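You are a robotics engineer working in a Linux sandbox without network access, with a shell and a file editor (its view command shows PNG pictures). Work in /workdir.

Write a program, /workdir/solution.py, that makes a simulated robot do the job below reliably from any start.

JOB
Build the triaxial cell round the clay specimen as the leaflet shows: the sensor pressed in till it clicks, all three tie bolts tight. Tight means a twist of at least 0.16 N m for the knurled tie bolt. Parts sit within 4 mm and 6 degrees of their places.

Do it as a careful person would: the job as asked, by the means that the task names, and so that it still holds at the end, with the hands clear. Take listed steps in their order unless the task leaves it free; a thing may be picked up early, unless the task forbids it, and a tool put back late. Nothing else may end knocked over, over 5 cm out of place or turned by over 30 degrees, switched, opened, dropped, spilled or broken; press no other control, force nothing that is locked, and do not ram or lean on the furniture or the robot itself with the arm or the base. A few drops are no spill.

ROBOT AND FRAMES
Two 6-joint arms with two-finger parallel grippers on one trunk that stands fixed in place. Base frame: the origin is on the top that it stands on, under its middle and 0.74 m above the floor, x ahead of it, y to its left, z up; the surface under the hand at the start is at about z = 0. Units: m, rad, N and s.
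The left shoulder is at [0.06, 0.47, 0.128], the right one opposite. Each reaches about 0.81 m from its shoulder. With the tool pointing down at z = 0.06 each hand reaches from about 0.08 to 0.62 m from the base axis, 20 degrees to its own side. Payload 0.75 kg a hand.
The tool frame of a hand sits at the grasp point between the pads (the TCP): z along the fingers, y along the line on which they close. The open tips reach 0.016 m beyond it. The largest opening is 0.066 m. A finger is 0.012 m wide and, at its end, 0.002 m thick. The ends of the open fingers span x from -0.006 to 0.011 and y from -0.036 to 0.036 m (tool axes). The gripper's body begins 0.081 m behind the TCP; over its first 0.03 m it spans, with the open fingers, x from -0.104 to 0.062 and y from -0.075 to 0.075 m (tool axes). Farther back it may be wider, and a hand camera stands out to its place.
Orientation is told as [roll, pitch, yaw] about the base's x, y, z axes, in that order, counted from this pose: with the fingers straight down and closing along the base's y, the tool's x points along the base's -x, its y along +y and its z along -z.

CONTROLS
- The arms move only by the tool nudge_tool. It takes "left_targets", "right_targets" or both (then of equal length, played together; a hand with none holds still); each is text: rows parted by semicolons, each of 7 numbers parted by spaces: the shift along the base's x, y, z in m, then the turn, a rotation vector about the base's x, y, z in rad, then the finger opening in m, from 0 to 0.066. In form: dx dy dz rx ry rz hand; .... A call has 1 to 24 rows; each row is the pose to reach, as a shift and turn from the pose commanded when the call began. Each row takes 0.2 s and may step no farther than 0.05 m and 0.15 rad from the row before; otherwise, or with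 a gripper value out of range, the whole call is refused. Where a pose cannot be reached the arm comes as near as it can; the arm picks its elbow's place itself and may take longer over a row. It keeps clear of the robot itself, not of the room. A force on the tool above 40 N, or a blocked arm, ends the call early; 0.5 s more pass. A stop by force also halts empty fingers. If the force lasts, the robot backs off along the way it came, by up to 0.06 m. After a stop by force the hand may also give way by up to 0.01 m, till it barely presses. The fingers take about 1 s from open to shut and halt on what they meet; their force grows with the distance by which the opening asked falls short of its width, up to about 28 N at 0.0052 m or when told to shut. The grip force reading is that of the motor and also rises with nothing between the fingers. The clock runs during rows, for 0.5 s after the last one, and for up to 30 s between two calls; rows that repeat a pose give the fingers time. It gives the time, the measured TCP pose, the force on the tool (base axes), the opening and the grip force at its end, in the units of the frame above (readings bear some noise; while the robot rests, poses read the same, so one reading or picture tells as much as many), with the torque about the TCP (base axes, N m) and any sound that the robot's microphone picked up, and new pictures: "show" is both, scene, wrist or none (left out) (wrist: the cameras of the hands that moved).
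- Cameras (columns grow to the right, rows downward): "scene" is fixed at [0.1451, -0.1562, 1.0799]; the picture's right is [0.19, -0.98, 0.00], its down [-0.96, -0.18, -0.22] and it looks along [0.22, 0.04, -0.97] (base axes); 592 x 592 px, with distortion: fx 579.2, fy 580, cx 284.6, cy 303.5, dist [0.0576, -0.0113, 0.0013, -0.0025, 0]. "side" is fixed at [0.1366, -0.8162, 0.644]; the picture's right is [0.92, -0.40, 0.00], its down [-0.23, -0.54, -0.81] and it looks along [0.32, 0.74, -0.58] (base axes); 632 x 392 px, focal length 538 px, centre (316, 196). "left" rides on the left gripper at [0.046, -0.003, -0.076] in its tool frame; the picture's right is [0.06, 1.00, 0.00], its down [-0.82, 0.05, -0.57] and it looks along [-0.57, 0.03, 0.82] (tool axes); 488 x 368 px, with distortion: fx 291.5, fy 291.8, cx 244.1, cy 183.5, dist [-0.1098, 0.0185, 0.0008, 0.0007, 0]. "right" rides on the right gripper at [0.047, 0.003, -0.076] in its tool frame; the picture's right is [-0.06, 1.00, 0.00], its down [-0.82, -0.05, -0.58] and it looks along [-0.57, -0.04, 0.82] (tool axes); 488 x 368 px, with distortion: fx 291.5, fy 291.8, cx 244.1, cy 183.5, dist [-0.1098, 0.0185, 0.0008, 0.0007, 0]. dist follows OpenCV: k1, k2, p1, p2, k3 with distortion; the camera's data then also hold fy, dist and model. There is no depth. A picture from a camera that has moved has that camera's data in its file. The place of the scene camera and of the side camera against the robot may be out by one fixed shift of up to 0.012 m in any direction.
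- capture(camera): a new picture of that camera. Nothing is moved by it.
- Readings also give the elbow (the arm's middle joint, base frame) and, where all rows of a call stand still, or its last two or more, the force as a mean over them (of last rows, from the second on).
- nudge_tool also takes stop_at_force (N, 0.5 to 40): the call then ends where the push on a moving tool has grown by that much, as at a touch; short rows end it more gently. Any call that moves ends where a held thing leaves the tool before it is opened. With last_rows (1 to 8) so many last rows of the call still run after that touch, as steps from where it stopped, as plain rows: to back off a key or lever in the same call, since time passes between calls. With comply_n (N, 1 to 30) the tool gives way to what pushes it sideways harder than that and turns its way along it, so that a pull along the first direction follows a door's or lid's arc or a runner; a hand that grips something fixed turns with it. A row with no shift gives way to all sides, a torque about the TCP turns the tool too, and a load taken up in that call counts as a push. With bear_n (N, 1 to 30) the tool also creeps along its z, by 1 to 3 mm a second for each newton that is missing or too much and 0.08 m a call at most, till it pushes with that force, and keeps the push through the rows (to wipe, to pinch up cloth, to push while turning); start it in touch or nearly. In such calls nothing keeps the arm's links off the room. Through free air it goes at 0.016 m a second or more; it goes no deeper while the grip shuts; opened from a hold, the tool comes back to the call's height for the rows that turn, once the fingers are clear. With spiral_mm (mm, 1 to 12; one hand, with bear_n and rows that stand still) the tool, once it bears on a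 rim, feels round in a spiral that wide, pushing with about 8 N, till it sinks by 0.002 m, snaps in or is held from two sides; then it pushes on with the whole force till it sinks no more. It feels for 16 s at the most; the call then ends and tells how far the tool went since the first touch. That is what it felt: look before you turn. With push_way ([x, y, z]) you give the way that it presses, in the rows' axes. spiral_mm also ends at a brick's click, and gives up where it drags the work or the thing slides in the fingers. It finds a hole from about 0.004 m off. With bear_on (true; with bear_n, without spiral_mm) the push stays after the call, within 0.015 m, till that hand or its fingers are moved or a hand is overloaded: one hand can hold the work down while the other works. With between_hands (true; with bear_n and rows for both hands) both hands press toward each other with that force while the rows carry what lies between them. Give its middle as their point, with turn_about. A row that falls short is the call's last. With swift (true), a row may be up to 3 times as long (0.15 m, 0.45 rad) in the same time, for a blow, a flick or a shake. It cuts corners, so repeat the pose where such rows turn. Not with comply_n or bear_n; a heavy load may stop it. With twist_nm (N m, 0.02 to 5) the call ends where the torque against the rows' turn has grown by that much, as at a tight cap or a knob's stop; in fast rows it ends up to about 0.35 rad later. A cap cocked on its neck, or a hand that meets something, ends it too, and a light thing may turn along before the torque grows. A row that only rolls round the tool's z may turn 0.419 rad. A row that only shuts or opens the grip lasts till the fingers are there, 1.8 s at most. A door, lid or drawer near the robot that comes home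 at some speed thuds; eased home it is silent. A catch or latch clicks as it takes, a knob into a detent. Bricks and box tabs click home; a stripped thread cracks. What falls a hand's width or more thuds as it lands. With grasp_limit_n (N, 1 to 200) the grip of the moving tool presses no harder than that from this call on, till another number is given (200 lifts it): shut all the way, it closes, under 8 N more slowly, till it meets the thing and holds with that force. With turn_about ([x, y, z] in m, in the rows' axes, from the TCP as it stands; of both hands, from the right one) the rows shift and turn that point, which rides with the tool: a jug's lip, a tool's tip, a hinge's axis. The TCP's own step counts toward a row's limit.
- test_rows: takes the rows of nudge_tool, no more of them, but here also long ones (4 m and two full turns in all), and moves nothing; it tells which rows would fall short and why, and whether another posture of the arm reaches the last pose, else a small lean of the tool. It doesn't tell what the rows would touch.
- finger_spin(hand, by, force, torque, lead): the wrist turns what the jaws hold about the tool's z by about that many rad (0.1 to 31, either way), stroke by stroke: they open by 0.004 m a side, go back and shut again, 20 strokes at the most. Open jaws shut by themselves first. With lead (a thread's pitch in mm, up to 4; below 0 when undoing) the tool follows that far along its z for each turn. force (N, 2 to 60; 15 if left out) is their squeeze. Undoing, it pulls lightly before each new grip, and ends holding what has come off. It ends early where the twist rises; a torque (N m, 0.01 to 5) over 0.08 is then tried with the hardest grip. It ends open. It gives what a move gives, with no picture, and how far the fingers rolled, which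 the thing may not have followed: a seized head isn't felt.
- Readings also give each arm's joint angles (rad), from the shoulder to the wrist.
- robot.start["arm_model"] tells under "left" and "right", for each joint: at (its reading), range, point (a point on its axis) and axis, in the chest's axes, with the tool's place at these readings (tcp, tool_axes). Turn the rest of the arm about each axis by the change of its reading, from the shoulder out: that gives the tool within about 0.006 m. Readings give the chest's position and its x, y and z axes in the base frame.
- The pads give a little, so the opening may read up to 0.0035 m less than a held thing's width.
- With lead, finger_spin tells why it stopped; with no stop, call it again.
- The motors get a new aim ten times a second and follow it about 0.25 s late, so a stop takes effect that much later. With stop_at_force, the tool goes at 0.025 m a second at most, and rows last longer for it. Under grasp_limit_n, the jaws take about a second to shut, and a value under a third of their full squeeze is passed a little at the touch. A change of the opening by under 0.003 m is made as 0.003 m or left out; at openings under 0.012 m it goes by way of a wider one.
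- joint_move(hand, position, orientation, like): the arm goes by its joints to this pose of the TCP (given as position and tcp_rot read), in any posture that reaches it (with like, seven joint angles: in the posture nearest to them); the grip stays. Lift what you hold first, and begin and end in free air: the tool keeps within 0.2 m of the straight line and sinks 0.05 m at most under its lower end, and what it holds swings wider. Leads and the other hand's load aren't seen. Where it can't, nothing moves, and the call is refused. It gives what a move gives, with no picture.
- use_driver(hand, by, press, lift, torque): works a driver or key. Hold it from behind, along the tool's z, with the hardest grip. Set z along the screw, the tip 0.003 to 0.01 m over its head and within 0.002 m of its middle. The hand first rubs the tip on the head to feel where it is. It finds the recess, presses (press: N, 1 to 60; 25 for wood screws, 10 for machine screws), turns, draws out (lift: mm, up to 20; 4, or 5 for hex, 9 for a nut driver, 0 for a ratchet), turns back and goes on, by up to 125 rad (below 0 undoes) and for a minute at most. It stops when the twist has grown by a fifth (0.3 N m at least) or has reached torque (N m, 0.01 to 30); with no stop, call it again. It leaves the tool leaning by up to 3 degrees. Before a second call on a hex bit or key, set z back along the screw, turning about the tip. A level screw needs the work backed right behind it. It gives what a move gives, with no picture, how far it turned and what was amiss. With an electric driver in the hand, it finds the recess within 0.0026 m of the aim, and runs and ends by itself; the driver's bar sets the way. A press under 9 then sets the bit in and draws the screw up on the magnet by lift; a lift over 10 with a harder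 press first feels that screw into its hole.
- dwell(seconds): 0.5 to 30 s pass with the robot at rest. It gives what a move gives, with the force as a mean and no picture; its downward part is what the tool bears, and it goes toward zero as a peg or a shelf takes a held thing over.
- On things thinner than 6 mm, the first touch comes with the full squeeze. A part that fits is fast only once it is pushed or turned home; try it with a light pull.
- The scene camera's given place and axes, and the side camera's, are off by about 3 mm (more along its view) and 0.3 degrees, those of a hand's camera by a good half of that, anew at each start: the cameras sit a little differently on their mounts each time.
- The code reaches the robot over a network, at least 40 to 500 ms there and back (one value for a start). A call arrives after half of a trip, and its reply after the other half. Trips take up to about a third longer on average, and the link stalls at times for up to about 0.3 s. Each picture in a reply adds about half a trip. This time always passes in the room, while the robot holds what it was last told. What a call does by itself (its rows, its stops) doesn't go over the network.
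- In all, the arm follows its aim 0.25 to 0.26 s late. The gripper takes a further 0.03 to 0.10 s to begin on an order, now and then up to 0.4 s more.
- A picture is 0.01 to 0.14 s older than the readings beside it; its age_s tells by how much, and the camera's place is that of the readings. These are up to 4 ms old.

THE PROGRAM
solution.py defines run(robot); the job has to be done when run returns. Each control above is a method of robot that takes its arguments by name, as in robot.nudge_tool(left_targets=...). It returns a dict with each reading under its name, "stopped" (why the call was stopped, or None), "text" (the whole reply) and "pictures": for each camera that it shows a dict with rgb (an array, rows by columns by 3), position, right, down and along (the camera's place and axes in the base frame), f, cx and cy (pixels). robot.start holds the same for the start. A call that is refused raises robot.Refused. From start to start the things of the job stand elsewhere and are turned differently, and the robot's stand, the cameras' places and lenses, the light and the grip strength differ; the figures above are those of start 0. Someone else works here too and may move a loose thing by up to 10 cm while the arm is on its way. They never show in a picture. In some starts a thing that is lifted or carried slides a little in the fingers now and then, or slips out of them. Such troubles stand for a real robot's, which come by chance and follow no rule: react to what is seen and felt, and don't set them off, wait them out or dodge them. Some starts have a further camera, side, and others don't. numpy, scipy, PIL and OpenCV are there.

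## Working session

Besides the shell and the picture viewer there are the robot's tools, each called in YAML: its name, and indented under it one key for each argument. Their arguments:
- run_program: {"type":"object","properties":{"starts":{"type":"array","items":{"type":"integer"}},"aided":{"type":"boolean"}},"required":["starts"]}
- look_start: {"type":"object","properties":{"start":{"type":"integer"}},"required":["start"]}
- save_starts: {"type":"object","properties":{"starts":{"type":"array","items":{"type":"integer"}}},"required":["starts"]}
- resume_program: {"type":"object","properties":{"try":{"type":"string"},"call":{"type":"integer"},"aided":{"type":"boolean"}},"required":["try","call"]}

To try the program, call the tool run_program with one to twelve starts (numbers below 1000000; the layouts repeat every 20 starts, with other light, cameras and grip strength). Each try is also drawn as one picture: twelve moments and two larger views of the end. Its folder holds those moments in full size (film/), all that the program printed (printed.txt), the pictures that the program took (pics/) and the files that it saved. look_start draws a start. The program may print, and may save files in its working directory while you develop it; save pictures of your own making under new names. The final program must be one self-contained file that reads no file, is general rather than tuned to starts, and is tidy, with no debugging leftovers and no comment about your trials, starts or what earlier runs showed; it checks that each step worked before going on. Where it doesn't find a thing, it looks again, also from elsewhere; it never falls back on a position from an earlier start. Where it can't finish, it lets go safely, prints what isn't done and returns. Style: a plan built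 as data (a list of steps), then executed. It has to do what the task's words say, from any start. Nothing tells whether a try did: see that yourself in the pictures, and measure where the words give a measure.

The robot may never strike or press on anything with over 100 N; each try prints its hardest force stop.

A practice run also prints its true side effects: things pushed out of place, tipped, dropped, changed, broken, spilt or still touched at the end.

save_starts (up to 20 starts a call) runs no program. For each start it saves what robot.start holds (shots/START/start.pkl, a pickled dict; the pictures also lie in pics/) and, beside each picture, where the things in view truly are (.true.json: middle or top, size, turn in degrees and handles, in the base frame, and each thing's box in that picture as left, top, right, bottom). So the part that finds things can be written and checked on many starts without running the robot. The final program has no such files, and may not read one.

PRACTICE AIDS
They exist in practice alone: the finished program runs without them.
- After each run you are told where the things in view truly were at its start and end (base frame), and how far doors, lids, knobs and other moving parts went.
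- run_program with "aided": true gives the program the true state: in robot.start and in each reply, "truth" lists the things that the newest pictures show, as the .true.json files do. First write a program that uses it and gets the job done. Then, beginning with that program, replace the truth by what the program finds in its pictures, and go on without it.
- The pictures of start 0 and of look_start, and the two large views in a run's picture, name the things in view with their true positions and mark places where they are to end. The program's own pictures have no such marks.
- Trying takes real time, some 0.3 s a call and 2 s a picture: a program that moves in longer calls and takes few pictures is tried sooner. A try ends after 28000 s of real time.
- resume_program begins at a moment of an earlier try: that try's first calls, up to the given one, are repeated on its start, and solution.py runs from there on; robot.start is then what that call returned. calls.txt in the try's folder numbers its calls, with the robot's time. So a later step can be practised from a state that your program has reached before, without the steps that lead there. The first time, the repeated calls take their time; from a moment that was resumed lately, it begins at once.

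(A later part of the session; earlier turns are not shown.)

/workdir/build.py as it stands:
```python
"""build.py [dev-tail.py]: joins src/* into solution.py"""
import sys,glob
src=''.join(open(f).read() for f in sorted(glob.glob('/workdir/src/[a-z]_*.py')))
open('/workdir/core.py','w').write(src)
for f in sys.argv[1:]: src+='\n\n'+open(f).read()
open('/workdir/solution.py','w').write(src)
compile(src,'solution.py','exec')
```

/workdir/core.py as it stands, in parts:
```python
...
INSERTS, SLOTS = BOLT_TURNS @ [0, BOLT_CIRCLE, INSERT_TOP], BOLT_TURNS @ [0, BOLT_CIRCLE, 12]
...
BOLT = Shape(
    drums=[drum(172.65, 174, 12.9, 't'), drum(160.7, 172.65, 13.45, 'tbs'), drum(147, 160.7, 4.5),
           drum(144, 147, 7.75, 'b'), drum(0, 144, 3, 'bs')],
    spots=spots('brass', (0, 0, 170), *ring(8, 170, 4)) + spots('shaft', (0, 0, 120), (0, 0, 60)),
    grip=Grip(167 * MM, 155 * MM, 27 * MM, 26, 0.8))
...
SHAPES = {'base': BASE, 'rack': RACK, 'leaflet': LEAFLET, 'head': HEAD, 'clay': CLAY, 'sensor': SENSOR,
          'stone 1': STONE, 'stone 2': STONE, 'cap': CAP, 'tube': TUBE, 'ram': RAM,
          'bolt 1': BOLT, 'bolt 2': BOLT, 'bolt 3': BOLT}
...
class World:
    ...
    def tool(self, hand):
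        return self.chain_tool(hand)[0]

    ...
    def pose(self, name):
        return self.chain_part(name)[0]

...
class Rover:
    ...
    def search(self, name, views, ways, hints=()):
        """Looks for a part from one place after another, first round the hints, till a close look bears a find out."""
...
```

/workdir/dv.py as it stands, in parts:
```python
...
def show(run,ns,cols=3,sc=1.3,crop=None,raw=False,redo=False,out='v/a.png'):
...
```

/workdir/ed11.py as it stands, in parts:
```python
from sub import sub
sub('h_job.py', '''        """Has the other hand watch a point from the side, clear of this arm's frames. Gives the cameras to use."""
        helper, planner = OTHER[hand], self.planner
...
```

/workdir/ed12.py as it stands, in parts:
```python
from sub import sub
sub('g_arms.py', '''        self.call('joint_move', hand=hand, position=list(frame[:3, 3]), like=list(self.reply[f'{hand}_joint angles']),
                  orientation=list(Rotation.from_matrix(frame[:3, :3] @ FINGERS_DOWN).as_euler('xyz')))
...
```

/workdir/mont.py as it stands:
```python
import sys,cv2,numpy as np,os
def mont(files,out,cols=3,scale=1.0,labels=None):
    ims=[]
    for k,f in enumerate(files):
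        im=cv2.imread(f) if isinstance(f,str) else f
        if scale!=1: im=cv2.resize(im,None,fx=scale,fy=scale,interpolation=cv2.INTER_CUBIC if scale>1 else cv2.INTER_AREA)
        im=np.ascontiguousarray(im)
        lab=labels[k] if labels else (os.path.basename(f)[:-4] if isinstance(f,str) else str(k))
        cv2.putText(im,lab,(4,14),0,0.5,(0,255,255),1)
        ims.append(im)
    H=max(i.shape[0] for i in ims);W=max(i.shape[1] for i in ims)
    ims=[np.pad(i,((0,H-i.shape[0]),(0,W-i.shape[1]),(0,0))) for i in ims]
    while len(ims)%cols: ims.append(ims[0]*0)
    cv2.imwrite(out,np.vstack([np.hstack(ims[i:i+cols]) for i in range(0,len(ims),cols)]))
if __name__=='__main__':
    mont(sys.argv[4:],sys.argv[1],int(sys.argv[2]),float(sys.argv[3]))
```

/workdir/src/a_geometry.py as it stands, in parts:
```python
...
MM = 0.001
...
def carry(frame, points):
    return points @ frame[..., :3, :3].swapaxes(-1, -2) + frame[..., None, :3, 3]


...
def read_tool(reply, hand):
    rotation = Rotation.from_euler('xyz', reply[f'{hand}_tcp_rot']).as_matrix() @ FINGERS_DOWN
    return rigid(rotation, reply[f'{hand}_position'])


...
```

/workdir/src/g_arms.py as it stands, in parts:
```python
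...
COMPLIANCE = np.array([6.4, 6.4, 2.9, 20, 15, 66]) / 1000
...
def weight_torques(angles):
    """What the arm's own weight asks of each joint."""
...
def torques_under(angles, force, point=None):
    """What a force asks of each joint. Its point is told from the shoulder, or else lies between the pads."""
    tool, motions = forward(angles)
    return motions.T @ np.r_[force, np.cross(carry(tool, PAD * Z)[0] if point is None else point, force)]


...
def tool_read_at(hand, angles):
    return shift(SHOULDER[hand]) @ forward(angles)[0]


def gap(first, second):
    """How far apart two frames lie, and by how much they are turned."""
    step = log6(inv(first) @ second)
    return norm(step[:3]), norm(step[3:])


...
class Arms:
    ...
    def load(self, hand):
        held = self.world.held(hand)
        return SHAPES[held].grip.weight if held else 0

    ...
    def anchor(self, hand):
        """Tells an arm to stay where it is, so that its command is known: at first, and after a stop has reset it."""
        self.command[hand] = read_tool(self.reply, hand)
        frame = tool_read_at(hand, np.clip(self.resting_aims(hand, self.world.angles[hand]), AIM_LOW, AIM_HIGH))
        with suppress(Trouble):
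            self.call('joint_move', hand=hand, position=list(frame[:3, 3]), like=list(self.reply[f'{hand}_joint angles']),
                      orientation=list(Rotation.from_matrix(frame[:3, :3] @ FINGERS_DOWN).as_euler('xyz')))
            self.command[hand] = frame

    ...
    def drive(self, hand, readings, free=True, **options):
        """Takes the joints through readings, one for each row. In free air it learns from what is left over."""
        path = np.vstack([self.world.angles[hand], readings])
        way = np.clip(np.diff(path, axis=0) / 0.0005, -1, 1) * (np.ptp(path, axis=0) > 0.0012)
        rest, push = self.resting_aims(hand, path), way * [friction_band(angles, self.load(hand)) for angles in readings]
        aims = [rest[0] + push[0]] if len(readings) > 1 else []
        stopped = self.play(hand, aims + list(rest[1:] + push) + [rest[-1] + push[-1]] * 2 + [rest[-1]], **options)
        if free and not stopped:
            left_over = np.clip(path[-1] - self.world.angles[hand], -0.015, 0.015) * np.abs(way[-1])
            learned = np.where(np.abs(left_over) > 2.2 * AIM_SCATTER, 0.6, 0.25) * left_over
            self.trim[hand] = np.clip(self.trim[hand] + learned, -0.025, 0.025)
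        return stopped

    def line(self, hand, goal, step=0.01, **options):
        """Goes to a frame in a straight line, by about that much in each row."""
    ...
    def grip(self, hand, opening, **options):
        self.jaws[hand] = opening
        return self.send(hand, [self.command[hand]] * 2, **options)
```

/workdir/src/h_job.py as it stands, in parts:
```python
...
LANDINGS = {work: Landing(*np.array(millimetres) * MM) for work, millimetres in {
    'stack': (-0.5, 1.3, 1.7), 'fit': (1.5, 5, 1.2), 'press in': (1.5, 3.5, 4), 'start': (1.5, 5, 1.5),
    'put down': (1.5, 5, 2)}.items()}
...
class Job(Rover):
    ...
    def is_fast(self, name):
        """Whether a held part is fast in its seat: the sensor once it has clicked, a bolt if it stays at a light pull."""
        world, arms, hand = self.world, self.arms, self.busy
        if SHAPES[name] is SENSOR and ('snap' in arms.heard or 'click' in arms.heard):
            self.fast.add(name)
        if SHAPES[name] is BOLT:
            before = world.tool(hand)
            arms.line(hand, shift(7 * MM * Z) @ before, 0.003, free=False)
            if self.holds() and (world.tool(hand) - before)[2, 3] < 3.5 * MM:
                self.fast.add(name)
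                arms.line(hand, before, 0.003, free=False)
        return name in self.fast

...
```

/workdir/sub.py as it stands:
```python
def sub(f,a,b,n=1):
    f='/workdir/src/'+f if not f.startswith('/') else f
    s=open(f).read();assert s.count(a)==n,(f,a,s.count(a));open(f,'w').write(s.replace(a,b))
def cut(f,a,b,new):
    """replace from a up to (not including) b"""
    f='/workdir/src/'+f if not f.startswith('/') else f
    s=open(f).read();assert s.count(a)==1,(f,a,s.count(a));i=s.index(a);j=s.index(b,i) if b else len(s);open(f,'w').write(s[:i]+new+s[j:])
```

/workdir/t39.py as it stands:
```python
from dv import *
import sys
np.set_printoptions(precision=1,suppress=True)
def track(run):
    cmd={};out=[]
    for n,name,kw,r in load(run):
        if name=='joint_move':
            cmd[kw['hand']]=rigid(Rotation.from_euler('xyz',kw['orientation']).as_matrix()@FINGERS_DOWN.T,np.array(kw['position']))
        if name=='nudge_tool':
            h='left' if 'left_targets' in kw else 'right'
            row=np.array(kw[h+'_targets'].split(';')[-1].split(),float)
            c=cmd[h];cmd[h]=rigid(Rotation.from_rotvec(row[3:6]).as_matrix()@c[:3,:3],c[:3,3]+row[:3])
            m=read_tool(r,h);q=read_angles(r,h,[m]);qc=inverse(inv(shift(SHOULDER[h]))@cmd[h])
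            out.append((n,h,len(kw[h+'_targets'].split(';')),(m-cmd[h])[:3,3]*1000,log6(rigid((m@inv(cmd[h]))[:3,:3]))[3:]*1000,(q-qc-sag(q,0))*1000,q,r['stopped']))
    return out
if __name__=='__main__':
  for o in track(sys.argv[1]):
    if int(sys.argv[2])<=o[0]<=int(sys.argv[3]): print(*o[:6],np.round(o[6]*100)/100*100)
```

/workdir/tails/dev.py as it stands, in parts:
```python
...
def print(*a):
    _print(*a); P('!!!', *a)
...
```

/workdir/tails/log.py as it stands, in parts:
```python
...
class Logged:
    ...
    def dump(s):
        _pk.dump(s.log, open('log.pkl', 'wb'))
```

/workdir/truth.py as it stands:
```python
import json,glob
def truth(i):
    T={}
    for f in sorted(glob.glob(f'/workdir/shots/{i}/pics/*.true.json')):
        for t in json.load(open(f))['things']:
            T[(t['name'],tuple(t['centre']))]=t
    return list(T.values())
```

```bash
cd /workdir && cat runs/032_start524/printed.txt; sed -n '/STEP 3 /,/STEP 7 /p' runs/032_start524/dev.txt | grep -v look | cut -c1-170 | head -190
```

```text
LAY tube [240.  90.   0.] heading 238
find again tube 268
LAY ram [ 510. -390.    0.] heading 238
find again ram 523
calls 46 81 111 144 189 240 313 345 397 451 496 497 498 499 567
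STEP 3 stack stone 2 call 144 cpu 40 mem 309
TAKE stone 2 right cost 1.6 o57 [14.3 15. ]
  147 move l 28 rows t=325 miss [ 1.9  0.4 -0.3] 
  148 move r 18 rows t=331 miss [-0.3 -0.3  3.2] 
  150 move r 6 rows t=335 miss [ 2.5  0.9 -0.3] 
  152 move r 1 rows t=337 miss [-1.3 -1.6 -2.7] 
  153 move r 1 rows t=339 miss [-0.4 -1.  -1.5] 
  154 move r 1 rows t=341 miss [-0.5 -0.5 -0.5] 
  155 move r 2 rows t=343 miss [ 0.3 -0.6  1.5] tz 0.06 
  157 grip r 0 -> 33.4 33.2 
  158 move r 5 rows t=348 miss [-0.1  0.6  2.9] tz -0.03 
     offset stone 2 [125.4  55.7 -67.1] lean 0.4 
     in hand vs plan [  0.2   0.2  -0.2 -13.9   3.9   0.3]
  161 move l 23 rows t=356 miss [-1.7 -0.   0.2] 
  163 move r 22 rows t=363 miss [ 0.5 -1.1  0.6] 
     offset stone 2 [ 0.4 -1.  31.7] lean 0.2 
  166 move r 2 rows t=367 miss [0.7 0.8 1.9] 
     offset stone 2 [ 0.6  0.8 19.8] lean 0.2 
  169 move r 2 rows t=370 miss [0.3 0.7 2.2] 
  170 move r 1 rows t=372 miss [-1.1 -0.1  0.9] 
     offset stone 2 [-1.1  0.1  9. ] lean 0.3 
     LOWER
  173 move r 2 rows t=375 miss [-0.6  1.2  1.1] tz -0.05 
     offset stone 2 [-0.5  1.5  1.9] lean 0.1 
  176 move r 1 rows t=378 miss [0.4 0.7 0.4] tz -0.01 
  177 move r 1 rows t=380 miss [-0.9  0.5 -1.5] 
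  178 move r 1 rows t=381 miss [0.2 1.2 0.9] 
  179 move r 1 rows t=383 miss [-0.5  0.7  0.5] 
     offset stone 2 [-0.4 -0.   8.6] lean 0.2 
  182 move r 2 rows t=387 miss [0.7 0.4 0.3] tz -0.02 
     offset stone 2 [1.  0.1 0.8] lean 0.2 
  185 grip r 49 -> 49.3 0.2 
  186 move r 7 rows t=392 miss [ 1.3  0.5 -1.5] 
     offset stone 2 [ 1.3  0.2 -0.1] lean 0.4 
STEP 4 stack cap call 189 cpu 45 mem 309
TAKE cap right cost 2.0 o57 [155.7 -22.5]
  192 move r 23 rows t=409 miss [0.  0.  1.3] 
  194 move r 6 rows t=413 miss [-1.   0.8  2.3] 
  196 move r 1 rows t=415 miss [-0.3 -1.2  0.1] 
  197 move r 1 rows t=417 miss [-0.1 -0.7  0.9] 
  198 move r 3 rows t=419 miss [-0.4 -0.8  3.2] tz -0.10 
  200 move r 1 rows t=422 miss [ 0.1 -0.2  1.4] tz 0.03 
  201 grip r 0 -> 33.300000000000004 33.3 
  202 move r 5 rows t=426 miss [ 0.1 -0.7  0. ] tz 0.02 
     offset cap [-140.9  171.6  -76.3] lean 0.4 
     in hand vs plan [ 0.6  0.5 -0.8  3.1 -2.6 -4.6]
  204 move l 2 rows t=429 miss [0.4 0.9 1.3] 
  205 move r 17 rows t=435 miss [-0.1  1.1 -0.4] 
     offset cap [-0.5  1.1 29.7] lean 0.4 
  208 move r 2 rows t=438 miss [ 0.5 -0.5  0.9] 
     offset cap [ 0.2 -0.1 19.1] lean 0.2 
  211 move r 2 rows t=441 miss [ 0.1 -1.5  0.5] 
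  212 move r 1 rows t=443 miss [0.9 0.9 0.2] 
  213 move r 1 rows t=445 miss [ 0.2  0.4 -1.3] 
     offset cap [-0.1  0.4  6.7] lean 0.2 
     LOWER
  216 move r 2 rows t=448 miss [ 0.7 -0.2  0.8] tz -0.11 
     offset cap [0.7 0.2 1.9] lean 0.1 
  219 move r 1 rows t=451 miss [1.  0.9 2.7] tz 0.13 
     offset cap [0.6 1.2 2.5] lean 0.3 
  222 move r 1 rows t=454 miss [1.4 1.  4. ] tz 0.00 
     offset cap [1.6 1.4 2.4] lean 0.4 
  225 move r 1 rows t=457 miss [-0.1 -0.8 -1.2] tz 0.01 
  226 move r 1 rows t=459 miss [1.4 0.8 0.4] 
  227 move r 1 rows t=460 miss [ 0.3 -0.1 -0.1] 
     offset cap [-0.6  0.   7.3] lean 0.5 
  230 move r 2 rows t=464 miss [ 0.5 -0.7  1.3] tz -0.05 
     offset cap [-0.4 -1.   2.2] lean 0.3 
  233 move r 1 rows t=467 miss [ 0.5 -0.3  3. ] tz 0.18 
     offset cap [-0.5 -0.4  1.3] lean 0.4 
  236 grip r 49 -> 49.3 0.0 
  237 move r 8 rows t=473 miss [ 0.6 -1.7 -1. ] 
     offset cap [-0.5 -0.   1.6] lean 0.3 
STEP 5 fit tube call 240 cpu 54 mem 309
!!! LAY tube [240.  90.   0.] heading 238
TAKE tube right cost 1.6 o66 [141.6 -60. ]
  243 move l 23 rows t=484 miss [ 0.2  0.5 -0.5] 
  244 move r 15 rows t=489 miss [-1.6 -0.4 -0.7] 
  246 move r 4 rows t=492 miss [-0.7  0.5 -0.2] 
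  248 move r 4 rows t=495 miss [ 1.4 -0.7  0.8] tz -0.10 
  250 move r 1 rows t=498 miss [ 0.6 -0.9 -0.6] tz -0.23 
  251 grip r 0 -> 58.1 33.0 
  252 move r 6 rows t=503 miss [ 0.4  0.9 -1.5] tz -0.25 
     offset tube [-66.2 184.8  24.8] lean 0.6 
     in hand vs plan [ 0.3  0.2  0.6  2.7 -1.7  4.9]
  255 move l 25 rows t=511 miss [ 1.4 -1.1  0.1] 
  257 move r 19 rows t=521 miss [ 0.6 -1.8  0. ] 
     offset tube [-83.5 234.   69. ] lean 89.8 
  260 move r 2 rows t=524 miss [-0.7  0.3 -0.7] 
     offset tube [-85.2 236.3  55.3] lean 89.8 
  263 move r 1 rows t=527 miss [-0.4  0.7 -0.3] 
     offset tube [-84.7 236.4  52.2] lean 90.2 
  266 move r 9 rows t=532 miss [-2.3 -1.  -0.2] tz 0.08 
  267 grip r 66 -> 66.0 0.0 
  268 move r 8 rows t=537 miss [-0.   0.2 -1.1] 
!!! find again tube 268
  271 move r 39 rows t=549 miss [-1.3  0.2  2.1] 
  272 move l 20 rows t=555 miss [0.5 1.6 1.2] 
     FOUND tube [312.4 120.9  30. ] lean 90
TAKE tube right cost 2.1 o66 [-10.1  30. ]
  276 move l 26 rows t=565 miss [ 0.5  1.2 -2.1] 
  278 move r 33 rows t=575 miss [-1.4  0.3  0.5] 
  280 move r 4 rows t=578 miss [-0.3 -0.6  0.4] 
  282 move r 4 rows t=581 miss [-1.7  3.3 -0.8] tz 0.03 
  284 move r 1 rows t=584 miss [-2.3  0.6 -2.2] tz -0.05 
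  285 move r 1 rows t=585 miss [-1.4  1.6 -0.2] tz 0.08 
  286 move r 1 rows t=587 miss [-1.5  1.6  0.2] tz 0.04 
  287 grip r 0 -> 57.3 32.7 
  288 move r 6 rows t=591 miss [0.  1.6 0.2] tz -0.07 
     offset tube [-45.9 211.9  56.1] lean 90.1 
     in hand vs plan [ 1.1  2.8  0.7 24.1 -3.8  2.9]
  291 move l 24 rows t=600 miss [-0.6  0.5  1.8] 
  293 move r 18 rows t=609 miss [-1.5  0.7 -0.8] 
     offset tube [ -0.8   0.7 144.9] lean 0.1 
  296 move r 2 rows t=612 miss [-0.3  1.1 -1.3] 
     offset tube [ -1.6   1.7 133.1] lean 0.2 
  299 move r 11 rows t=617 miss [-0.6  0.9 -0.2] 
  300 move r 1 rows t=619 miss [-0.6 -0.1 -1.2] 
     offset tube [-0.4  0.3 58.2] lean 0.2 
  303 move r 7 rows t=623 miss [-0.2 -1.1  0.2] 
     offset tube [-0.3 -0.8 13.6] lean 0.1 
     LOWER
  306 move r 4 rows t=627 miss [0.9 0.1 2.6] tz -0.17 
     offset tube [0.8 0.2 0.5] lean 0.2 
  309 grip r 66 -> 66.0 0.1 
  310 move r 8 rows t=633 miss [0.9 0.2 2. ] 
     offset tube [0.3 0.  0.5] lean 0.1 
STEP 6 fit head call 313 cpu 65 mem 378
TAKE head left cost 1.8 o50 [-119.2   37.5]
  315 move l 12 rows t=642 miss [-0.6  0.2 -0.8] 
  317 move l 5 rows t=645 miss [-0.6  0.2 -0.5] 
  319 move l 3 rows t=648 miss [-0.5  0.6  0.3] tz -0.03 
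  321 grip l 0 -> 27.7 33.0 
  322 move l 6 rows t=653 miss [-1.2  1.6 -0.3] tz 0.10 
     offset head [-111.1  371.7  -99.8] lean 0.1 
     in hand vs plan [ 0.1 -0.3 -0.1 -1.8  2.   2.5]
  325 move r 21 rows t=661 miss [ 1.6  0.3 -0.5] 
  327 move l 25 rows t=670 miss [0.7 0.6 2. ] 
     offset head [ 0.4  0.4 36. ] lean 0.3 
  330 move l 3 rows t=673 miss [ 0.2 -0.   0.2] 
     offset head [-0.1 -0.1 22.4] lean 0.0 
  333 move l 2 rows t=676 miss [ 0.2 -1.   1.4] 
  334 move l 1 rows t=678 miss [ 0.5  0.5 -2.2] 
  335 move l 1 rows t=680 miss [-0.2 -0.3  1.4] 
     offset head [-0.3 -0.5 14.4] lean 0.2 
     LOWER
  338 move l 4 rows t=684 miss [ 0.3 -0.2  2.2] tz -0.02 
     offset head [ 0.2 -0.2  0.9] lean 0.2 
  341 grip l 42 -> 41.7 0.2 
  342 move l 8 rows t=690 miss [ 0.5  0.6 -0.5] 
     offset head [0.1 0.2 0.7] lean 0.1 
STEP 7 start bolt 1 call 345 cpu 69 mem 378
```

```bash
cd /workdir && grep -n "stop\|END" runs/032_start524/dev.txt | cut -c1-600; sed -n '/STEP 2 /,/STEP 3 /p' runs/032_start524/dev.txt | grep -v look | cut -c1-170 | tail -22;  python3 -c "
from dv import *
show('032_start524',[187,188,214,215,223,224,238,239,304,305,311,312],cols=4,sc=2.0,crop=('clay',70,170))"
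```

```text
451:  389 move r 3 rows t=769 miss [ 0.2  0.2 -6.8] tz 0.06 stopped in row 7 (right hand): the force on the tool passed its limit at 40 N (the readings are from after the stop); the commanded pose is now the measured one
663:END {'bolt 1': array([-0.3, 46.1, 30.7]), 'bolt 2': array([-40.1, -23. ,  30.4]), 'bolt 3': array([ 39.8, -23.2,  30.4]), 'head': array([ -0.3,   0.1, 150.4]), 'clay': array([-0.6,  1.2, 50.2]), 'sensor': array([  -0.3, -110.6,   54.1]), 'stone 1': array([-0.3, -0.2, 42. ]), 'stone 2': array([ -0.2,   1.3, 120. ]), 'cap': array([  0. ,  -0.5, 128.4]), 'tube': array([-0.4,  0.2, 24.5]), 'ram': array([  0. ,   0.2, 143.8])}
  119 move l 1 rows t=271 miss [-1.2 -0.7 -0.6] 
  120 move l 4 rows t=274 miss [-1.3  0.3 -0.5] tz -0.05 
  122 move l 1 rows t=276 miss [-1.1 -0.6 -0.2] tz 0.08 
  123 move l 1 rows t=278 miss [-0.5 -0.7  0. ] tz 0.11 
  124 grip l 0 -> 34.7 4.3 
  125 move l 5 rows t=284 miss [ 0.6 -0.3 -2.4] tz 0.10 
     offset clay [127.9 311.4  -1.9] lean 0.2 
     in hand vs plan [ 0.8  0.2  0.4  3.6 -0.8 -1.6]
  127 move r 15 rows t=290 miss [ 0.8 -0.  -2.1] 
  128 move l 17 rows t=295 miss [-2.  -1.2 -1.1] 
     offset clay [-1.7 -1.6 29.2] lean 0.2 
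  131 move l 2 rows t=298 miss [ 1.5  1.2 -0.9] 
     offset clay [ 1.1  1.4 17.4] lean 0.1 
  134 move l 2 rows t=302 miss [-0.7  0.8  0.8] 
     offset clay [-1.   1.   8.8] lean 0.2 
     LOWER
  137 move l 2 rows t=305 miss [-0.2 -0.1  0.3] tz 0.04 
     offset clay [-0.1  0.   0.7] lean 0.0 
  140 grip l 49 -> 48.800000000000004 0.0 
  141 move l 8 rows t=312 miss [-1.   0.4 -2.2] 
     offset clay [0.5 0.4 0.5] lean 0.1 
STEP 3 stack stone 2 call 144 cpu 40 mem 309
```

View /workdir/v/a.png

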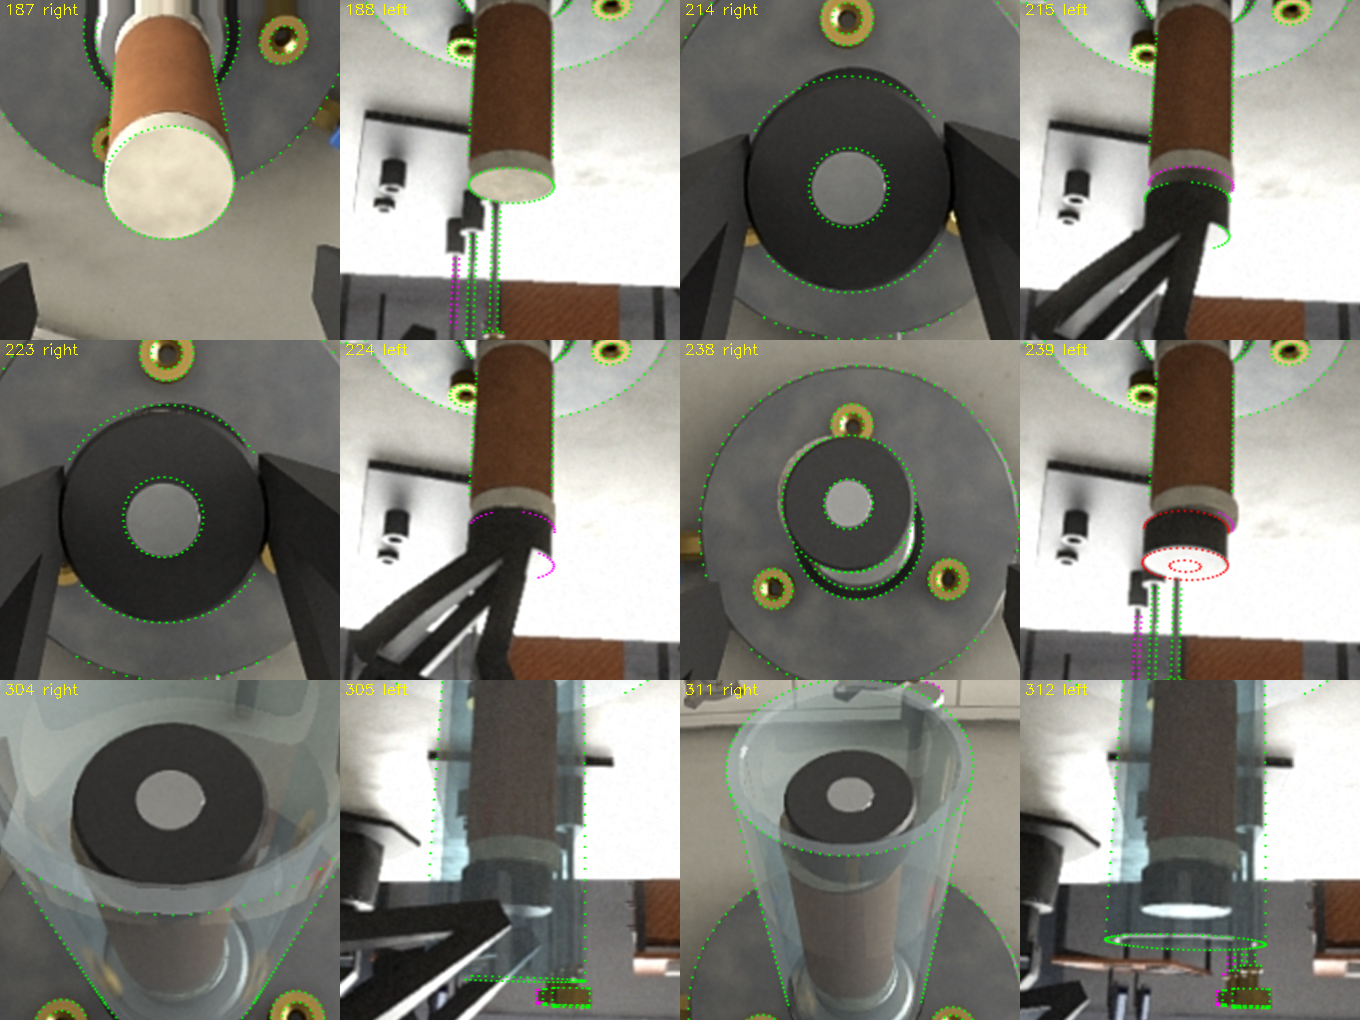

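```bash
cd /workdir && cat > t41.py <<'E'
import re,glob,sys,numpy as np,collections
np.set_printoptions(precision=1,suppress=True,linewidth=200)
R=collections.defaultdict(list)
for f in sorted(x for p in sys.argv[1:] for x in glob.glob(f'runs/{p}_*/dev.txt')):
    for blk in open(f).read().split('STEP ')[1:]:
        head=blk.split('call')[0].split()
        if head[1]!='stack' or 'LOWER' not in blk: continue
        t=blk.split('LOWER')[-1];pre,_,post=t.partition(' grip ')
        o=[np.array(x.split(),float) for x in re.findall(r'offset [\w ]+ \[(.*?)\]',pre)];p=[np.array(x.split(),float) for x in re.findall(r'offset [\w ]+ \[(.*?)\]',post)]
        if not o or not p: continue
        low=[x for x in o if x[2]<5.5]
        if not low: continue
        R[head[2]].append((f[5:17],low,p[0]))
for k,v in R.items():
    print(k,len(v),'landings',collections.Counter(len(x[1]) for x in v))
    print(' first z pct',np.percentile([x[1][0][2] for x in v],[5,25,50,75,90,97]),'release z',np.percentile([x[1][-1][2] for x in v],[5,50,90,100]),'after z',np.percentile([x[2][2] for x in v],[0,5,50,95,100]))
    d=np.array([[x[1][-1][2]-x[2][2],np.linalg.norm(x[2][:2]-x[1][-1][:2]),np.linalg.norm(x[2][:2])] for x in v])
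    for lo,hi in((-9,.3),(.3,.8),(.8,1.3),(1.3,9)):
        m=(d[:,0]>=lo)&(d[:,0]<hi)
        if m.any(): print('   fall',lo,hi,m.sum(),'shift at release mean %.2f max %.2f final mean %.2f max %.2f'%(d[m,1].mean(),d[m,1].max(),d[m,2].mean(),d[m,2].max()))
    for x in v:
        if len(x[1])>2: print('   ',x[0],*x[1],'->',x[2])
E
python3 t41.py 031 032 030 029 028 027
```

```text
stone 107 landings Counter({1: 76, 2: 22, 3: 8, 4: 1})
 first z pct [0.2 0.6 0.9 1.3 2.1 2.8] release z [0.2 0.8 1.3 1.6] after z [-0.4 -0.3  0.   0.4  0.6]
   fall -9 0.3 14 shift at release mean 0.31 max 0.95 final mean 0.73 max 1.34
   fall 0.3 0.8 45 shift at release mean 0.30 max 0.86 final mean 0.81 max 1.60
   fall 0.8 1.3 37 shift at release mean 0.29 max 0.73 final mean 0.65 max 1.40
   fall 1.3 9 11 shift at release mean 0.29 max 0.50 final mean 0.83 max 1.53
    027_start322 [1.  1.  0.6] [1.5 1.5 1.2] [-0.2 -0.1  0.8] -> [ 0.3 -0.1 -0.1]
    027_start330 [-0.7  0.1  2.2] [ 0.7 -1.8  1.1] [-1.2  0.3  0.4] -> [-1.6 -0.1 -0.3]
    030_start422 [0.9 1.5 0.7] [1.4 1.6 0.4] [-0.2  0.3  1.6] [0.1 0.6 1.1] -> [ 0.7  0.9 -0.1]
    030_start425 [ 1.5 -0.2  0.8] [-0.   1.3  2.2] [0.8 0.7 0.2] -> [ 0.9  0.6 -0.1]
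    031_start508 [0.1 1.4 3.2] [ 1.2 -1.2  0.4] [-0.4 -0.2  0.6] -> [-0.4 -0.5 -0.1]
    031_start513 [-1.   1.1  0.6] [-1.3 -0.6  0.8] [1.1 0.5 1.2] -> [ 1.3  0.8 -0.1]
    032_start520 [ 1.3 -0.4  2.8] [0.4 0.2 2.4] [0.5 0.6 1. ] -> [ 0.6  0.4 -0.1]
    032_start520 [ 1.5 -0.6  0.9] [-1.5  0.1  1.1] [ 0.  -0.9  0.8] -> [-0.2 -0.9  0.4]
    032_start535 [ 1.4 -0.8  1.5] [0.6 0.6 2. ] [-0.2 -0.2  1. ] -> [-0.2 -0.3  0.2]
clay 53 landings Counter({1: 35, 2: 14, 3: 3, 4: 1})
 first z pct [0.2 0.4 0.6 1.  2.3 2.9] release z [0.2 0.6 1.  1.8] after z [-0.4 -0.1  0.4  0.6  0.7]
   fall -9 0.3 31 shift at release mean 0.27 max 0.80 final mean 0.64 max 1.60
   fall 0.3 0.8 18 shift at release mean 0.31 max 0.81 final mean 0.69 max 1.21
   fall 0.8 1.3 3 shift at release mean 0.92 max 1.39 final mean 1.10 max 1.20
   fall 1.3 9 1 shift at release mean 0.57 max 0.57 final mean 0.85 max 0.85
    027_start309 [ 0.2 -1.1  1.7] [ 0.5 -1.5  2.9] [-0.   0.4  3. ] [ 0.7 -0.6  0.1] -> [ 0.7 -0.2 -0. ]
    028_start406 [0.4 0.1 1.6] [ 0.8 -0.6  2.2] [-0.1 -1.3  0.8] -> [-0.2 -1.4  0.6]
    030_start432 [ 4.3 -0.9  1.1] [-0.1  0.9  2.2] [-1.  -1.   1.8] -> [-0.6 -0.6  0.3]
    032_start535 [-0.4  1.3  0.7] [ 1.4 -1.7  0.7] [0.2 1.  0.5] -> [0.4 0.9 0.4]
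cap 53 landings Counter({1: 36, 2: 10, 3: 4, 5: 2, 4: 1})
 first z pct [-0.1  0.4  0.6  1.2  2.1  3.5] release z [-0.1  0.4  1.2  2.4] after z [-0.6 -0.3  0.1  0.7  1.6]
   fall -9 0.3 19 shift at release mean 0.71 max 2.97 final mean 0.99 max 2.46
   fall 0.3 0.8 25 shift at release mean 0.38 max 1.08 final mean 0.58 max 1.13
   fall 0.8 1.3 8 shift at release mean 0.35 max 0.94 final mean 0.75 max 1.14
   fall 1.3 9 1 shift at release mean 0.22 max 0.22 final mean 1.58 max 1.58
    027_start334 [-0.3 -0.6  2.8] [ 0.2 -1.5  0.3] [ 0.5 -1.1  0.2] -> [ 0.2 -0.7 -0.5]
    028_start438 [0.3 0.2 1.7] [0.1 0.6 3. ] [ 0.4 -0.4  0.4] -> [ 0.4 -0.1 -0. ]
    030_start422 [1.  2.  0.5] [1.3 1.1 0.4] [0.2 0.4 0.5] -> [0.2 0.4 0.1]
    030_start428 [0.  1.  2.1] [ 0.8 -0.6  1.9] [ 0.1 -0.3  1.9] -> [0.3 0.4 1. ]
    031_start505 [1.5 1.  2.1] [-0.3 -0.1  2. ] [-0.3 -0.2  2. ] [-0.1 -0.6  2.6] [ 0.6 -1.3  2.4] -> [ 0.5 -1.5  0.4]
    032_start522 [1.8 0.1 0.8] [-0.4 -0.4  2. ] [-0.5 -1.3  2. ] [ 0.2 -0.6  0. ] -> [ 0.4 -0.9 -0.2]
    032_start524 [0.7 0.2 1.9] [0.6 1.2 2.5] [1.6 1.4 2.4] [-0.4 -1.   2.2] [-0.5 -0.4  1.3] -> [-0.5 -0.   1.6]
```

```bash
cd /workdir && cat > t42.py <<'E'
from t39 import *
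import re
D={}
for f in sorted(x for p in sys.argv[1:] for x in glob.glob(f'runs/{p}_*/dev.txt')):
    run=f.split('/')[1];T={o[0]:o for o in track(run)};txt=open(f).read()
    if 'stopped' in txt.split('start bolt 1')[0]: pass
    for blk in txt.split('STEP ')[1:]:
        head=blk.split('call')[0].split();part=head[2]
        if head[1]=='tighten' or ' 0 -> ' not in blk or 'LOWER' not in blk or 'LAY' in blk: continue
        h=re.search(r'grip (\w) 0 ->',blk)[1];seg=blk.split(' 0 -> ')[1].split('LOWER')[0]
        for n in re.findall(r'(\d+) move %s [12] rows'%h,seg):
            o=T[int(n)];D.setdefault(part,[]).append((run,o[5],COMPLIANCE*torques_under(o[6],-Z)*1000,o[6],weight_torques(o[6])))
pickle.dump(D,open('v/load.pkl','wb'))
for part,v in D.items():
    r=np.array([x[1] for x in v]);a=np.array([x[2] for x in v])
    print(part,len(v),'w',SHAPES[part if part in SHAPES else part+' 1'].grip.weight,'per joint N',(r*a).sum(0)/((a*a).sum(0)+1e-9),'mean res',r.mean(0),'unit',a.mean(0))
v=D['head'];runs=sorted({x[0] for x in v})
for run in runs:
    w=[x for x in v if x[0]==run];print(run,np.mean([x[1] for x in w],0),np.mean([x[2] for x in w],0),np.mean([x[3] for x in w],0))
E
python3 t42.py 031 032 028
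```

```text
Traceback (most recent call last):
  File "/workdir/t42.py", line 12, in <module>
    o=T[int(n)];D.setdefault(part,[]).append((run,o[5],COMPLIANCE*torques_under(o[6],-Z)*1000,o[6],weight_torques(o[6])))
      ~^^^^^^^^
KeyError: 335
```

```bash
cd /workdir && sed -i 's/            o=T\[int(n)\];D/            if int(n) not in T: continue\n            o=T[int(n)];D/' t42.py && python3 t42.py 031 032 028
```

```text
Traceback (most recent call last):
  File "/workdir/t42.py", line 17, in <module>
    print(part,len(v),'w',SHAPES[part if part in SHAPES else part+' 1'].grip.weight,'per joint N',(r*a).sum(0)/((a*a).sum(0)+1e-9),'mean res',r.mean(0),'unit',a.mean(0))
                          ~~~~~~^^^^^^^^^^^^^^^^^^^^^^^^^^^^^^^^^^^^^^^
KeyError: 'in 1'
```

```bash
cd /workdir && sed -i "s/part=head\[2\]/part=head[2].replace('in','sensor')/" t42.py && python3 t42.py 031 032 028
```

```text
sensor 81 w 0.5 per joint N [ 0.   0.6  1.8  1.  -0.3 -0. ] mean res [-0.4  1.7  1.7 -0.8  0.6  0.6] unit [ 0.   2.9  0.9  0.2 -0.9 -0. ]
stone 144 w 0.2 per joint N [ 0.   0.   0.4  0.   0.2 -0. ] mean res [-0.   0.1  0.4 -0.3  0.3  0.2] unit [0.  3.4 1.  0.1 0.8 0. ]
clay 85 w 1.0 per joint N [ 0.   0.8  3.  -7.3 -0.7 -0. ] mean res [-0.   2.9  3.1  0.6 -0.4 -0.1] unit [ 0.   3.8  1.1 -0.1  1.3  0. ]
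cap 75 w 0.2 per joint N [ 0.   0.2 -0.   1.2 -0.1 -0. ] mean res [ 0.   0.7  0.1  0.  -0.   0.1] unit [ 0.   3.6  1.1  0.1  1.2 -0. ]
tube 104 w 0.8 per joint N [ 0.   0.6  1.8 -2.5 -0.3 -0. ] mean res [ 0.2  2.4  2.2 -0.  -0.5  0.5] unit [ 0.   3.8  1.2  0.   1.8 -0. ]
head 96 w 3.0 per joint N [ 0.   3.8  4.6  0.7  0.9 -0. ] mean res [ 0.1 14.8  5.5 -0.4  1.7  0.5] unit [ 0.   4.   1.2 -0.1  1.8 -0. ]
bolt 627 w 0.8 per joint N [ 0.   0.7  1.7  1.2 -0.4 -0. ] mean res [ 0.2  2.5  1.7 -1.2 -0.3 -0.3] unit [ 0.   3.2  1.  -0.9  0.7  0. ]
ram 67 w 0.4 per joint N [ 0.   0.9  0.8 -2.1 -0.2  0. ] mean res [ 0.5  2.9  0.8 -1.  -0.1  0.6] unit [ 0.   3.3  1.1  0.4  1.1 -0. ]
028_start400 [ 0.1 34.6  9.3 -0.9 -0.7  1.8] [ 0.   4.6  1.4 -0.2  2.5 -0. ] [-1.   0.8  0.8  0.1  0.7 -0.1]
028_start406 [-1.3 11.9  2.  -1.2  4.3 -0.3] [ 0.   4.   1.2  0.   1.9 -0. ] [-0.8  0.5  1.  -0.   1.  -0.1]
028_start407 [-0.4 11.5  4.2  1.5 -0.6 -3.9] [0.  3.7 1.1 0.1 1.2 0. ] [-1.   0.5  1.  -0.   1.3  0. ]
028_start409 [ 0.2  9.6  8.5 -0.1  3.   0. ] [ 0.   4.2  1.2 -0.3  2.  -0. ] [-1.1  0.6  0.8  0.1  1.  -0.1]
028_start414 [-0.8 10.6  4.6  2.   1.9 -1.5] [ 0.   3.1  1.  -0.3  0.8 -0. ] [-1.3  0.3  1.3  0.1  1.3 -0.2]
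028_start416 [ 3.9  7.5 23.2 -8.2 -6.2  4.1] [ 0.   4.1  1.2  0.5  1.8 -0. ] [-1.   0.6  0.9 -0.1  1.   0.3]
028_start417 [-1.1 10.3  4.4  0.2  2.3 -0.7] [0.  4.2 1.3 0.1 2.2 0. ] [-1.1  0.6  1.  -0.   0.8 -0. ]
028_start418 [ 1.4 13.8  0.9  0.6  3.4 -1.1] [0.  3.6 1.1 0.  1.3 0. ] [-1.3  0.4  1.1 -0.   1.2  0. ]
028_start434 [ 0.2  6.8 10.6 -1.7 -2.4  0.7] [ 0.   3.1  1.  -0.4  0.7  0. ] [-1.3  0.3  1.3  0.1  1.3 -0.2]
028_start438 [ 2.2 12.3  7.4 -1.8 -1.4  2.8] [0.  3.6 1.1 0.4 1.3 0. ] [-1.3  0.4  1.1 -0.1  1.2  0.2]
028_start454 [-1.4  7.6  2.6  0.8  3.8 -2.5] [ 0.   3.1  1.  -0.3  0.7 -0. ] [-1.3  0.3  1.3  0.1  1.3 -0.2]
028_start458 [-1.8 12.5  6.   5.4  0.6 -4.9] [ 0.   3.6  1.1  0.3  1.3 -0. ] [-1.3  0.4  1.1 -0.1  1.2  0.2]
031_start500 [ 0.2 29.1  9.7  0.2  0.2 -0.4] [ 0.   4.6  1.4 -0.2  2.5 -0. ] [-1.   0.8  0.7  0.1  0.7 -0.1]
031_start501 [-1.   9.7 13.7 -0.5 -6.   1.5] [ 0.   3.9  1.2 -0.   1.6  0. ] [-1.   0.5  1.   0.   1.1  0.1]
031_start502 [ 0.1 11.2  2.4 -3.2  7.1  4.7] [ 0.   4.2  1.3 -0.5  2.2  0. ] [-1.   0.6  1.   0.2  0.8 -0.2]
031_start503 [-0.7  6.9  8.3  0.6  0.6 -0.1] [0.  4.2 1.2 0.6 1.9 0. ] [-1.   0.6  0.8 -0.2  1.   0.1]
031_start505 [ 0.3 13.3  7.3  1.5 -0.3  0.5] [0.  3.8 1.2 0.6 1.6 0. ] [-1.   0.5  1.  -0.2  1.1  0.3]
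031_start506 [-1.1 15.  -0.9 -0.6  5.4 -1.6] [0.  4.  1.2 0.1 1.9 0. ] [-0.8  0.5  1.  -0.   1.  -0.1]
031_start508 [-1.  15.7 -2.  -0.2  7.  -0. ] [ 0.   3.6  1.1 -0.1  1.2  0. ] [-1.2  0.5  1.   0.   1.2  0.1]
031_start509 [ 1.  18.5 -5.4 -2.5  7.1  4.5] [ 0.   4.2  1.2 -0.   2.   0. ] [-1.1  0.6  0.8  0.   1.   0. ]
031_start513 [ 1.3 10.  -1.4 -1.1  2.2  0.7] [ 0.   3.6  1.1 -0.5  1.2  0. ] [-1.2  0.5  1.   0.1  1.2 -0.4]
031_start514 [ 1.5  7.7  3.8  1.6  4.5 -0.7] [ 0.   3.1  1.  -0.3  0.7  0. ] [-1.3  0.3  1.3  0.1  1.3 -0.1]
031_start517 [-1.   9.8  8.9  3.2 -0.4 -0.9] [ 0.   4.2  1.3  0.   2.2 -0. ] [-1.1  0.6  1.  -0.   0.8 -0. ]
031_start519 [-0.5 17.   0.7 -1.4  7.2  2.7] [ 0.   4.2  1.2 -0.1  1.9  0. ] [-0.9  0.6  0.8  0.   1.   0. ]
032_start520 [ 1.6 23.9  1.9 -3.   4.9  2.9] [ 0.   4.6  1.4 -0.2  2.5  0. ] [-1.   0.8  0.8  0.1  0.7 -0.1]
032_start522 [-0.9 12.5  9.8 -2.5  2.4  1.2] [ 0.   4.2  1.3 -0.5  2.2 -0. ] [-1.   0.6  1.   0.2  0.8 -0.2]
032_start523 [-0.4 10.7 10.4 -1.4 -1.3  1. ] [0.  4.2 1.2 0.6 1.9 0. ] [-1.   0.6  0.8 -0.2  1.   0.1]
032_start524 [ 0.5 13.7  0.7 -1.7  4.2  1.3] [ 0.   4.1  1.2 -0.1  1.9  0. ] [-1.1  0.6  0.9  0.   1.  -0.1]
032_start529 [ 0.9 15.4  1.6  0.5  1.3 -0.8] [ 0.   4.2  1.2 -0.3  2.   0. ] [-1.1  0.7  0.8  0.1  1.  -0.1]
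032_start532 [-0.3 14.5  6.5  0.6 -0.2 -1.5] [0.  3.9 1.2 0.3 1.5 0. ] [-1.1  0.6  0.9 -0.1  1.2  0.1]
032_start535 [-1.   9.7  0.4  2.2  2.  -0.1] [ 0.   3.2  1.  -0.1  0.8  0. ] [-1.2  0.3  1.2  0.   1.3 -0.2]
032_start539 [ 0.  15.6  6.7  0.6 -0.6  0. ] [ 0.   4.2  1.2 -0.1  1.9  0. ] [-0.9  0.6  0.9  0.   1.   0. ]
```

```bash
cd /workdir && cp -r src old/src_032 && grep -n "INSERTS\b" src/*.py | head -3 && python3 - <<'E'
from sub import sub
sub('h_job.py',"""        if SHAPES[name] is BOLT:
            before = world.tool(hand)
""","""        threads = carry(world.pose('base'), (INSERTS - 7 * Z) * MM)
        if SHAPES[name] is BOLT and norm(threads - world.pose(name)[:3, 3], axis=1).min() < 12 * MM:
            before = world.tool(hand)
""")
sub('h_job.py',"'stack': (-0.5, 1.3, 1.7)","'stack': (-0.5, 1.3, 2.7)")
sub('g_arms.py',"""            self.trim[hand] = np.clip(self.trim[hand] + learned, -0.025, 0.025)
""","""            self.trim[hand] = np.clip(self.trim[hand] + learned, -0.025, 0.025)
            if gap(tool_read_at(hand, path[-1]), read_tool(self.reply, hand))[0] > 9 * MM:
                self.anchor(hand)
""")
sub('g_arms.py','''"""Tells an arm to stay where it is, so that its command is known: at first, and after a stop has reset it."""''','''"""Tells an arm to stay where it is, so that its command is known: at first, after a stop and after a wide miss."""''')
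E
python3 build.py; grep -n "def read_tool" -A22 src/a_geometry.py; awk 'length>124' src/*.py | head
```

```text
src/b_shapes.py:36:INSERTS, SLOTS = BOLT_TURNS @ [0, BOLT_CIRCLE, INSERT_TOP], BOLT_TURNS @ [0, BOLT_CIRCLE, 12]
src/b_shapes.py:44:    + [part for at in INSERTS for part in (drum(24, 34, 9, 't', at), drum(34, 34, 5.2, 't', at))],
src/b_shapes.py:48:    + spots('brass', PORT + 8.5 * X, PORT - 8.5 * X, *(INSERTS + 6.5 * X), *(INSERTS - 6.5 * X))
151:def read_tool(reply, hand):
152-    rotation = Rotation.from_euler('xyz', reply[f'{hand}_tcp_rot']).as_matrix() @ FINGERS_DOWN
153-    return rigid(rotation, reply[f'{hand}_position'])
154-
155-
156-def read_camera(picture):
157-    axes = np.transpose([picture['right'], picture['down'], picture['along']])
158-    return rigid(Rotation.from_matrix(axes).as_matrix(), picture['position'])
159-
160-
161-def read_angles(reply, hand, tools):
162-    """Joint angles finer than the joint readings, from those and from readings of the tool frame."""
163-    angles = np.array(reply[f'{hand}_joint angles'])[[0, 1, 3, 4, 5, 6]] * JOINT_SIGNS[hand]
164-    tool, motions = forward(angles)
165-    noise = spread(0.25, 0.8)
166-    rows = [np.eye(6) / 0.0007] + [adjoint(inv(tool)) @ motions / noise[:, None]] * len(tools)
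167-    misses = [np.zeros(6)] + [log6(inv(shift(SHOULDER[hand]) @ tool) @ read) / noise for read in tools]
168-    return angles + np.linalg.lstsq(np.vstack(rows), np.concatenate(misses), rcond=None)[0]
    drums=[drum(RACK_TOP, 48, 9, 't', at) for at in BOLT_SOCKETS] + [drum(RACK_TOP, 34, 10, '', at) for at in EMPTY_SOCKETS],
    lines=[carry(LEAFLET_FACE, line) for line in lines((-210, 0, 0), (210, 0, 0), (210, 0, 297), (-210, 0, 297), (-210, 0, 0))],
        return Fit(frame, soften @ weight, soften @ (pull - told @ step)[:6], on_edge.mean(), self.colour(frame), len(pixels))
CREEP, GIVE, SLIDE = spread([0.2, 0.05, 0.2], [1, 1.5, 1]), spread([0.3, 0.15, 0.3], [8, 12, 8]), spread([4, 0, 4], [0, 70, 0])
        cells = self.free_cells(name, table_grid(step) if near is None else table_grid(step, near[:2] - 0.14, near[:2] + 0.14))
        lengths = joint_length(first - first[0])[:, None] + joint_length(first[:, None] - last) + joint_length(last - last[0])
        stages = np.array([tools, tools @ shift(-0.035 * Z), tools @ shift(-STAND_OFF * Z)] + [shift(way) @ tools for way in offsets])
            able[able] = self.clearance(hand, tools[able], release_opening(self.world.shape[name]), [name], table=False) > 2.5 * MM
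        """The best hand, grasp and opening to take a part from a pose. The usual place and a wide opening are liked best."""
        costs = np.array([np.maximum(*(self.placing(hand, name, pose @ grasps, [], 4) for pose in poses)) for hand in HANDS])
```

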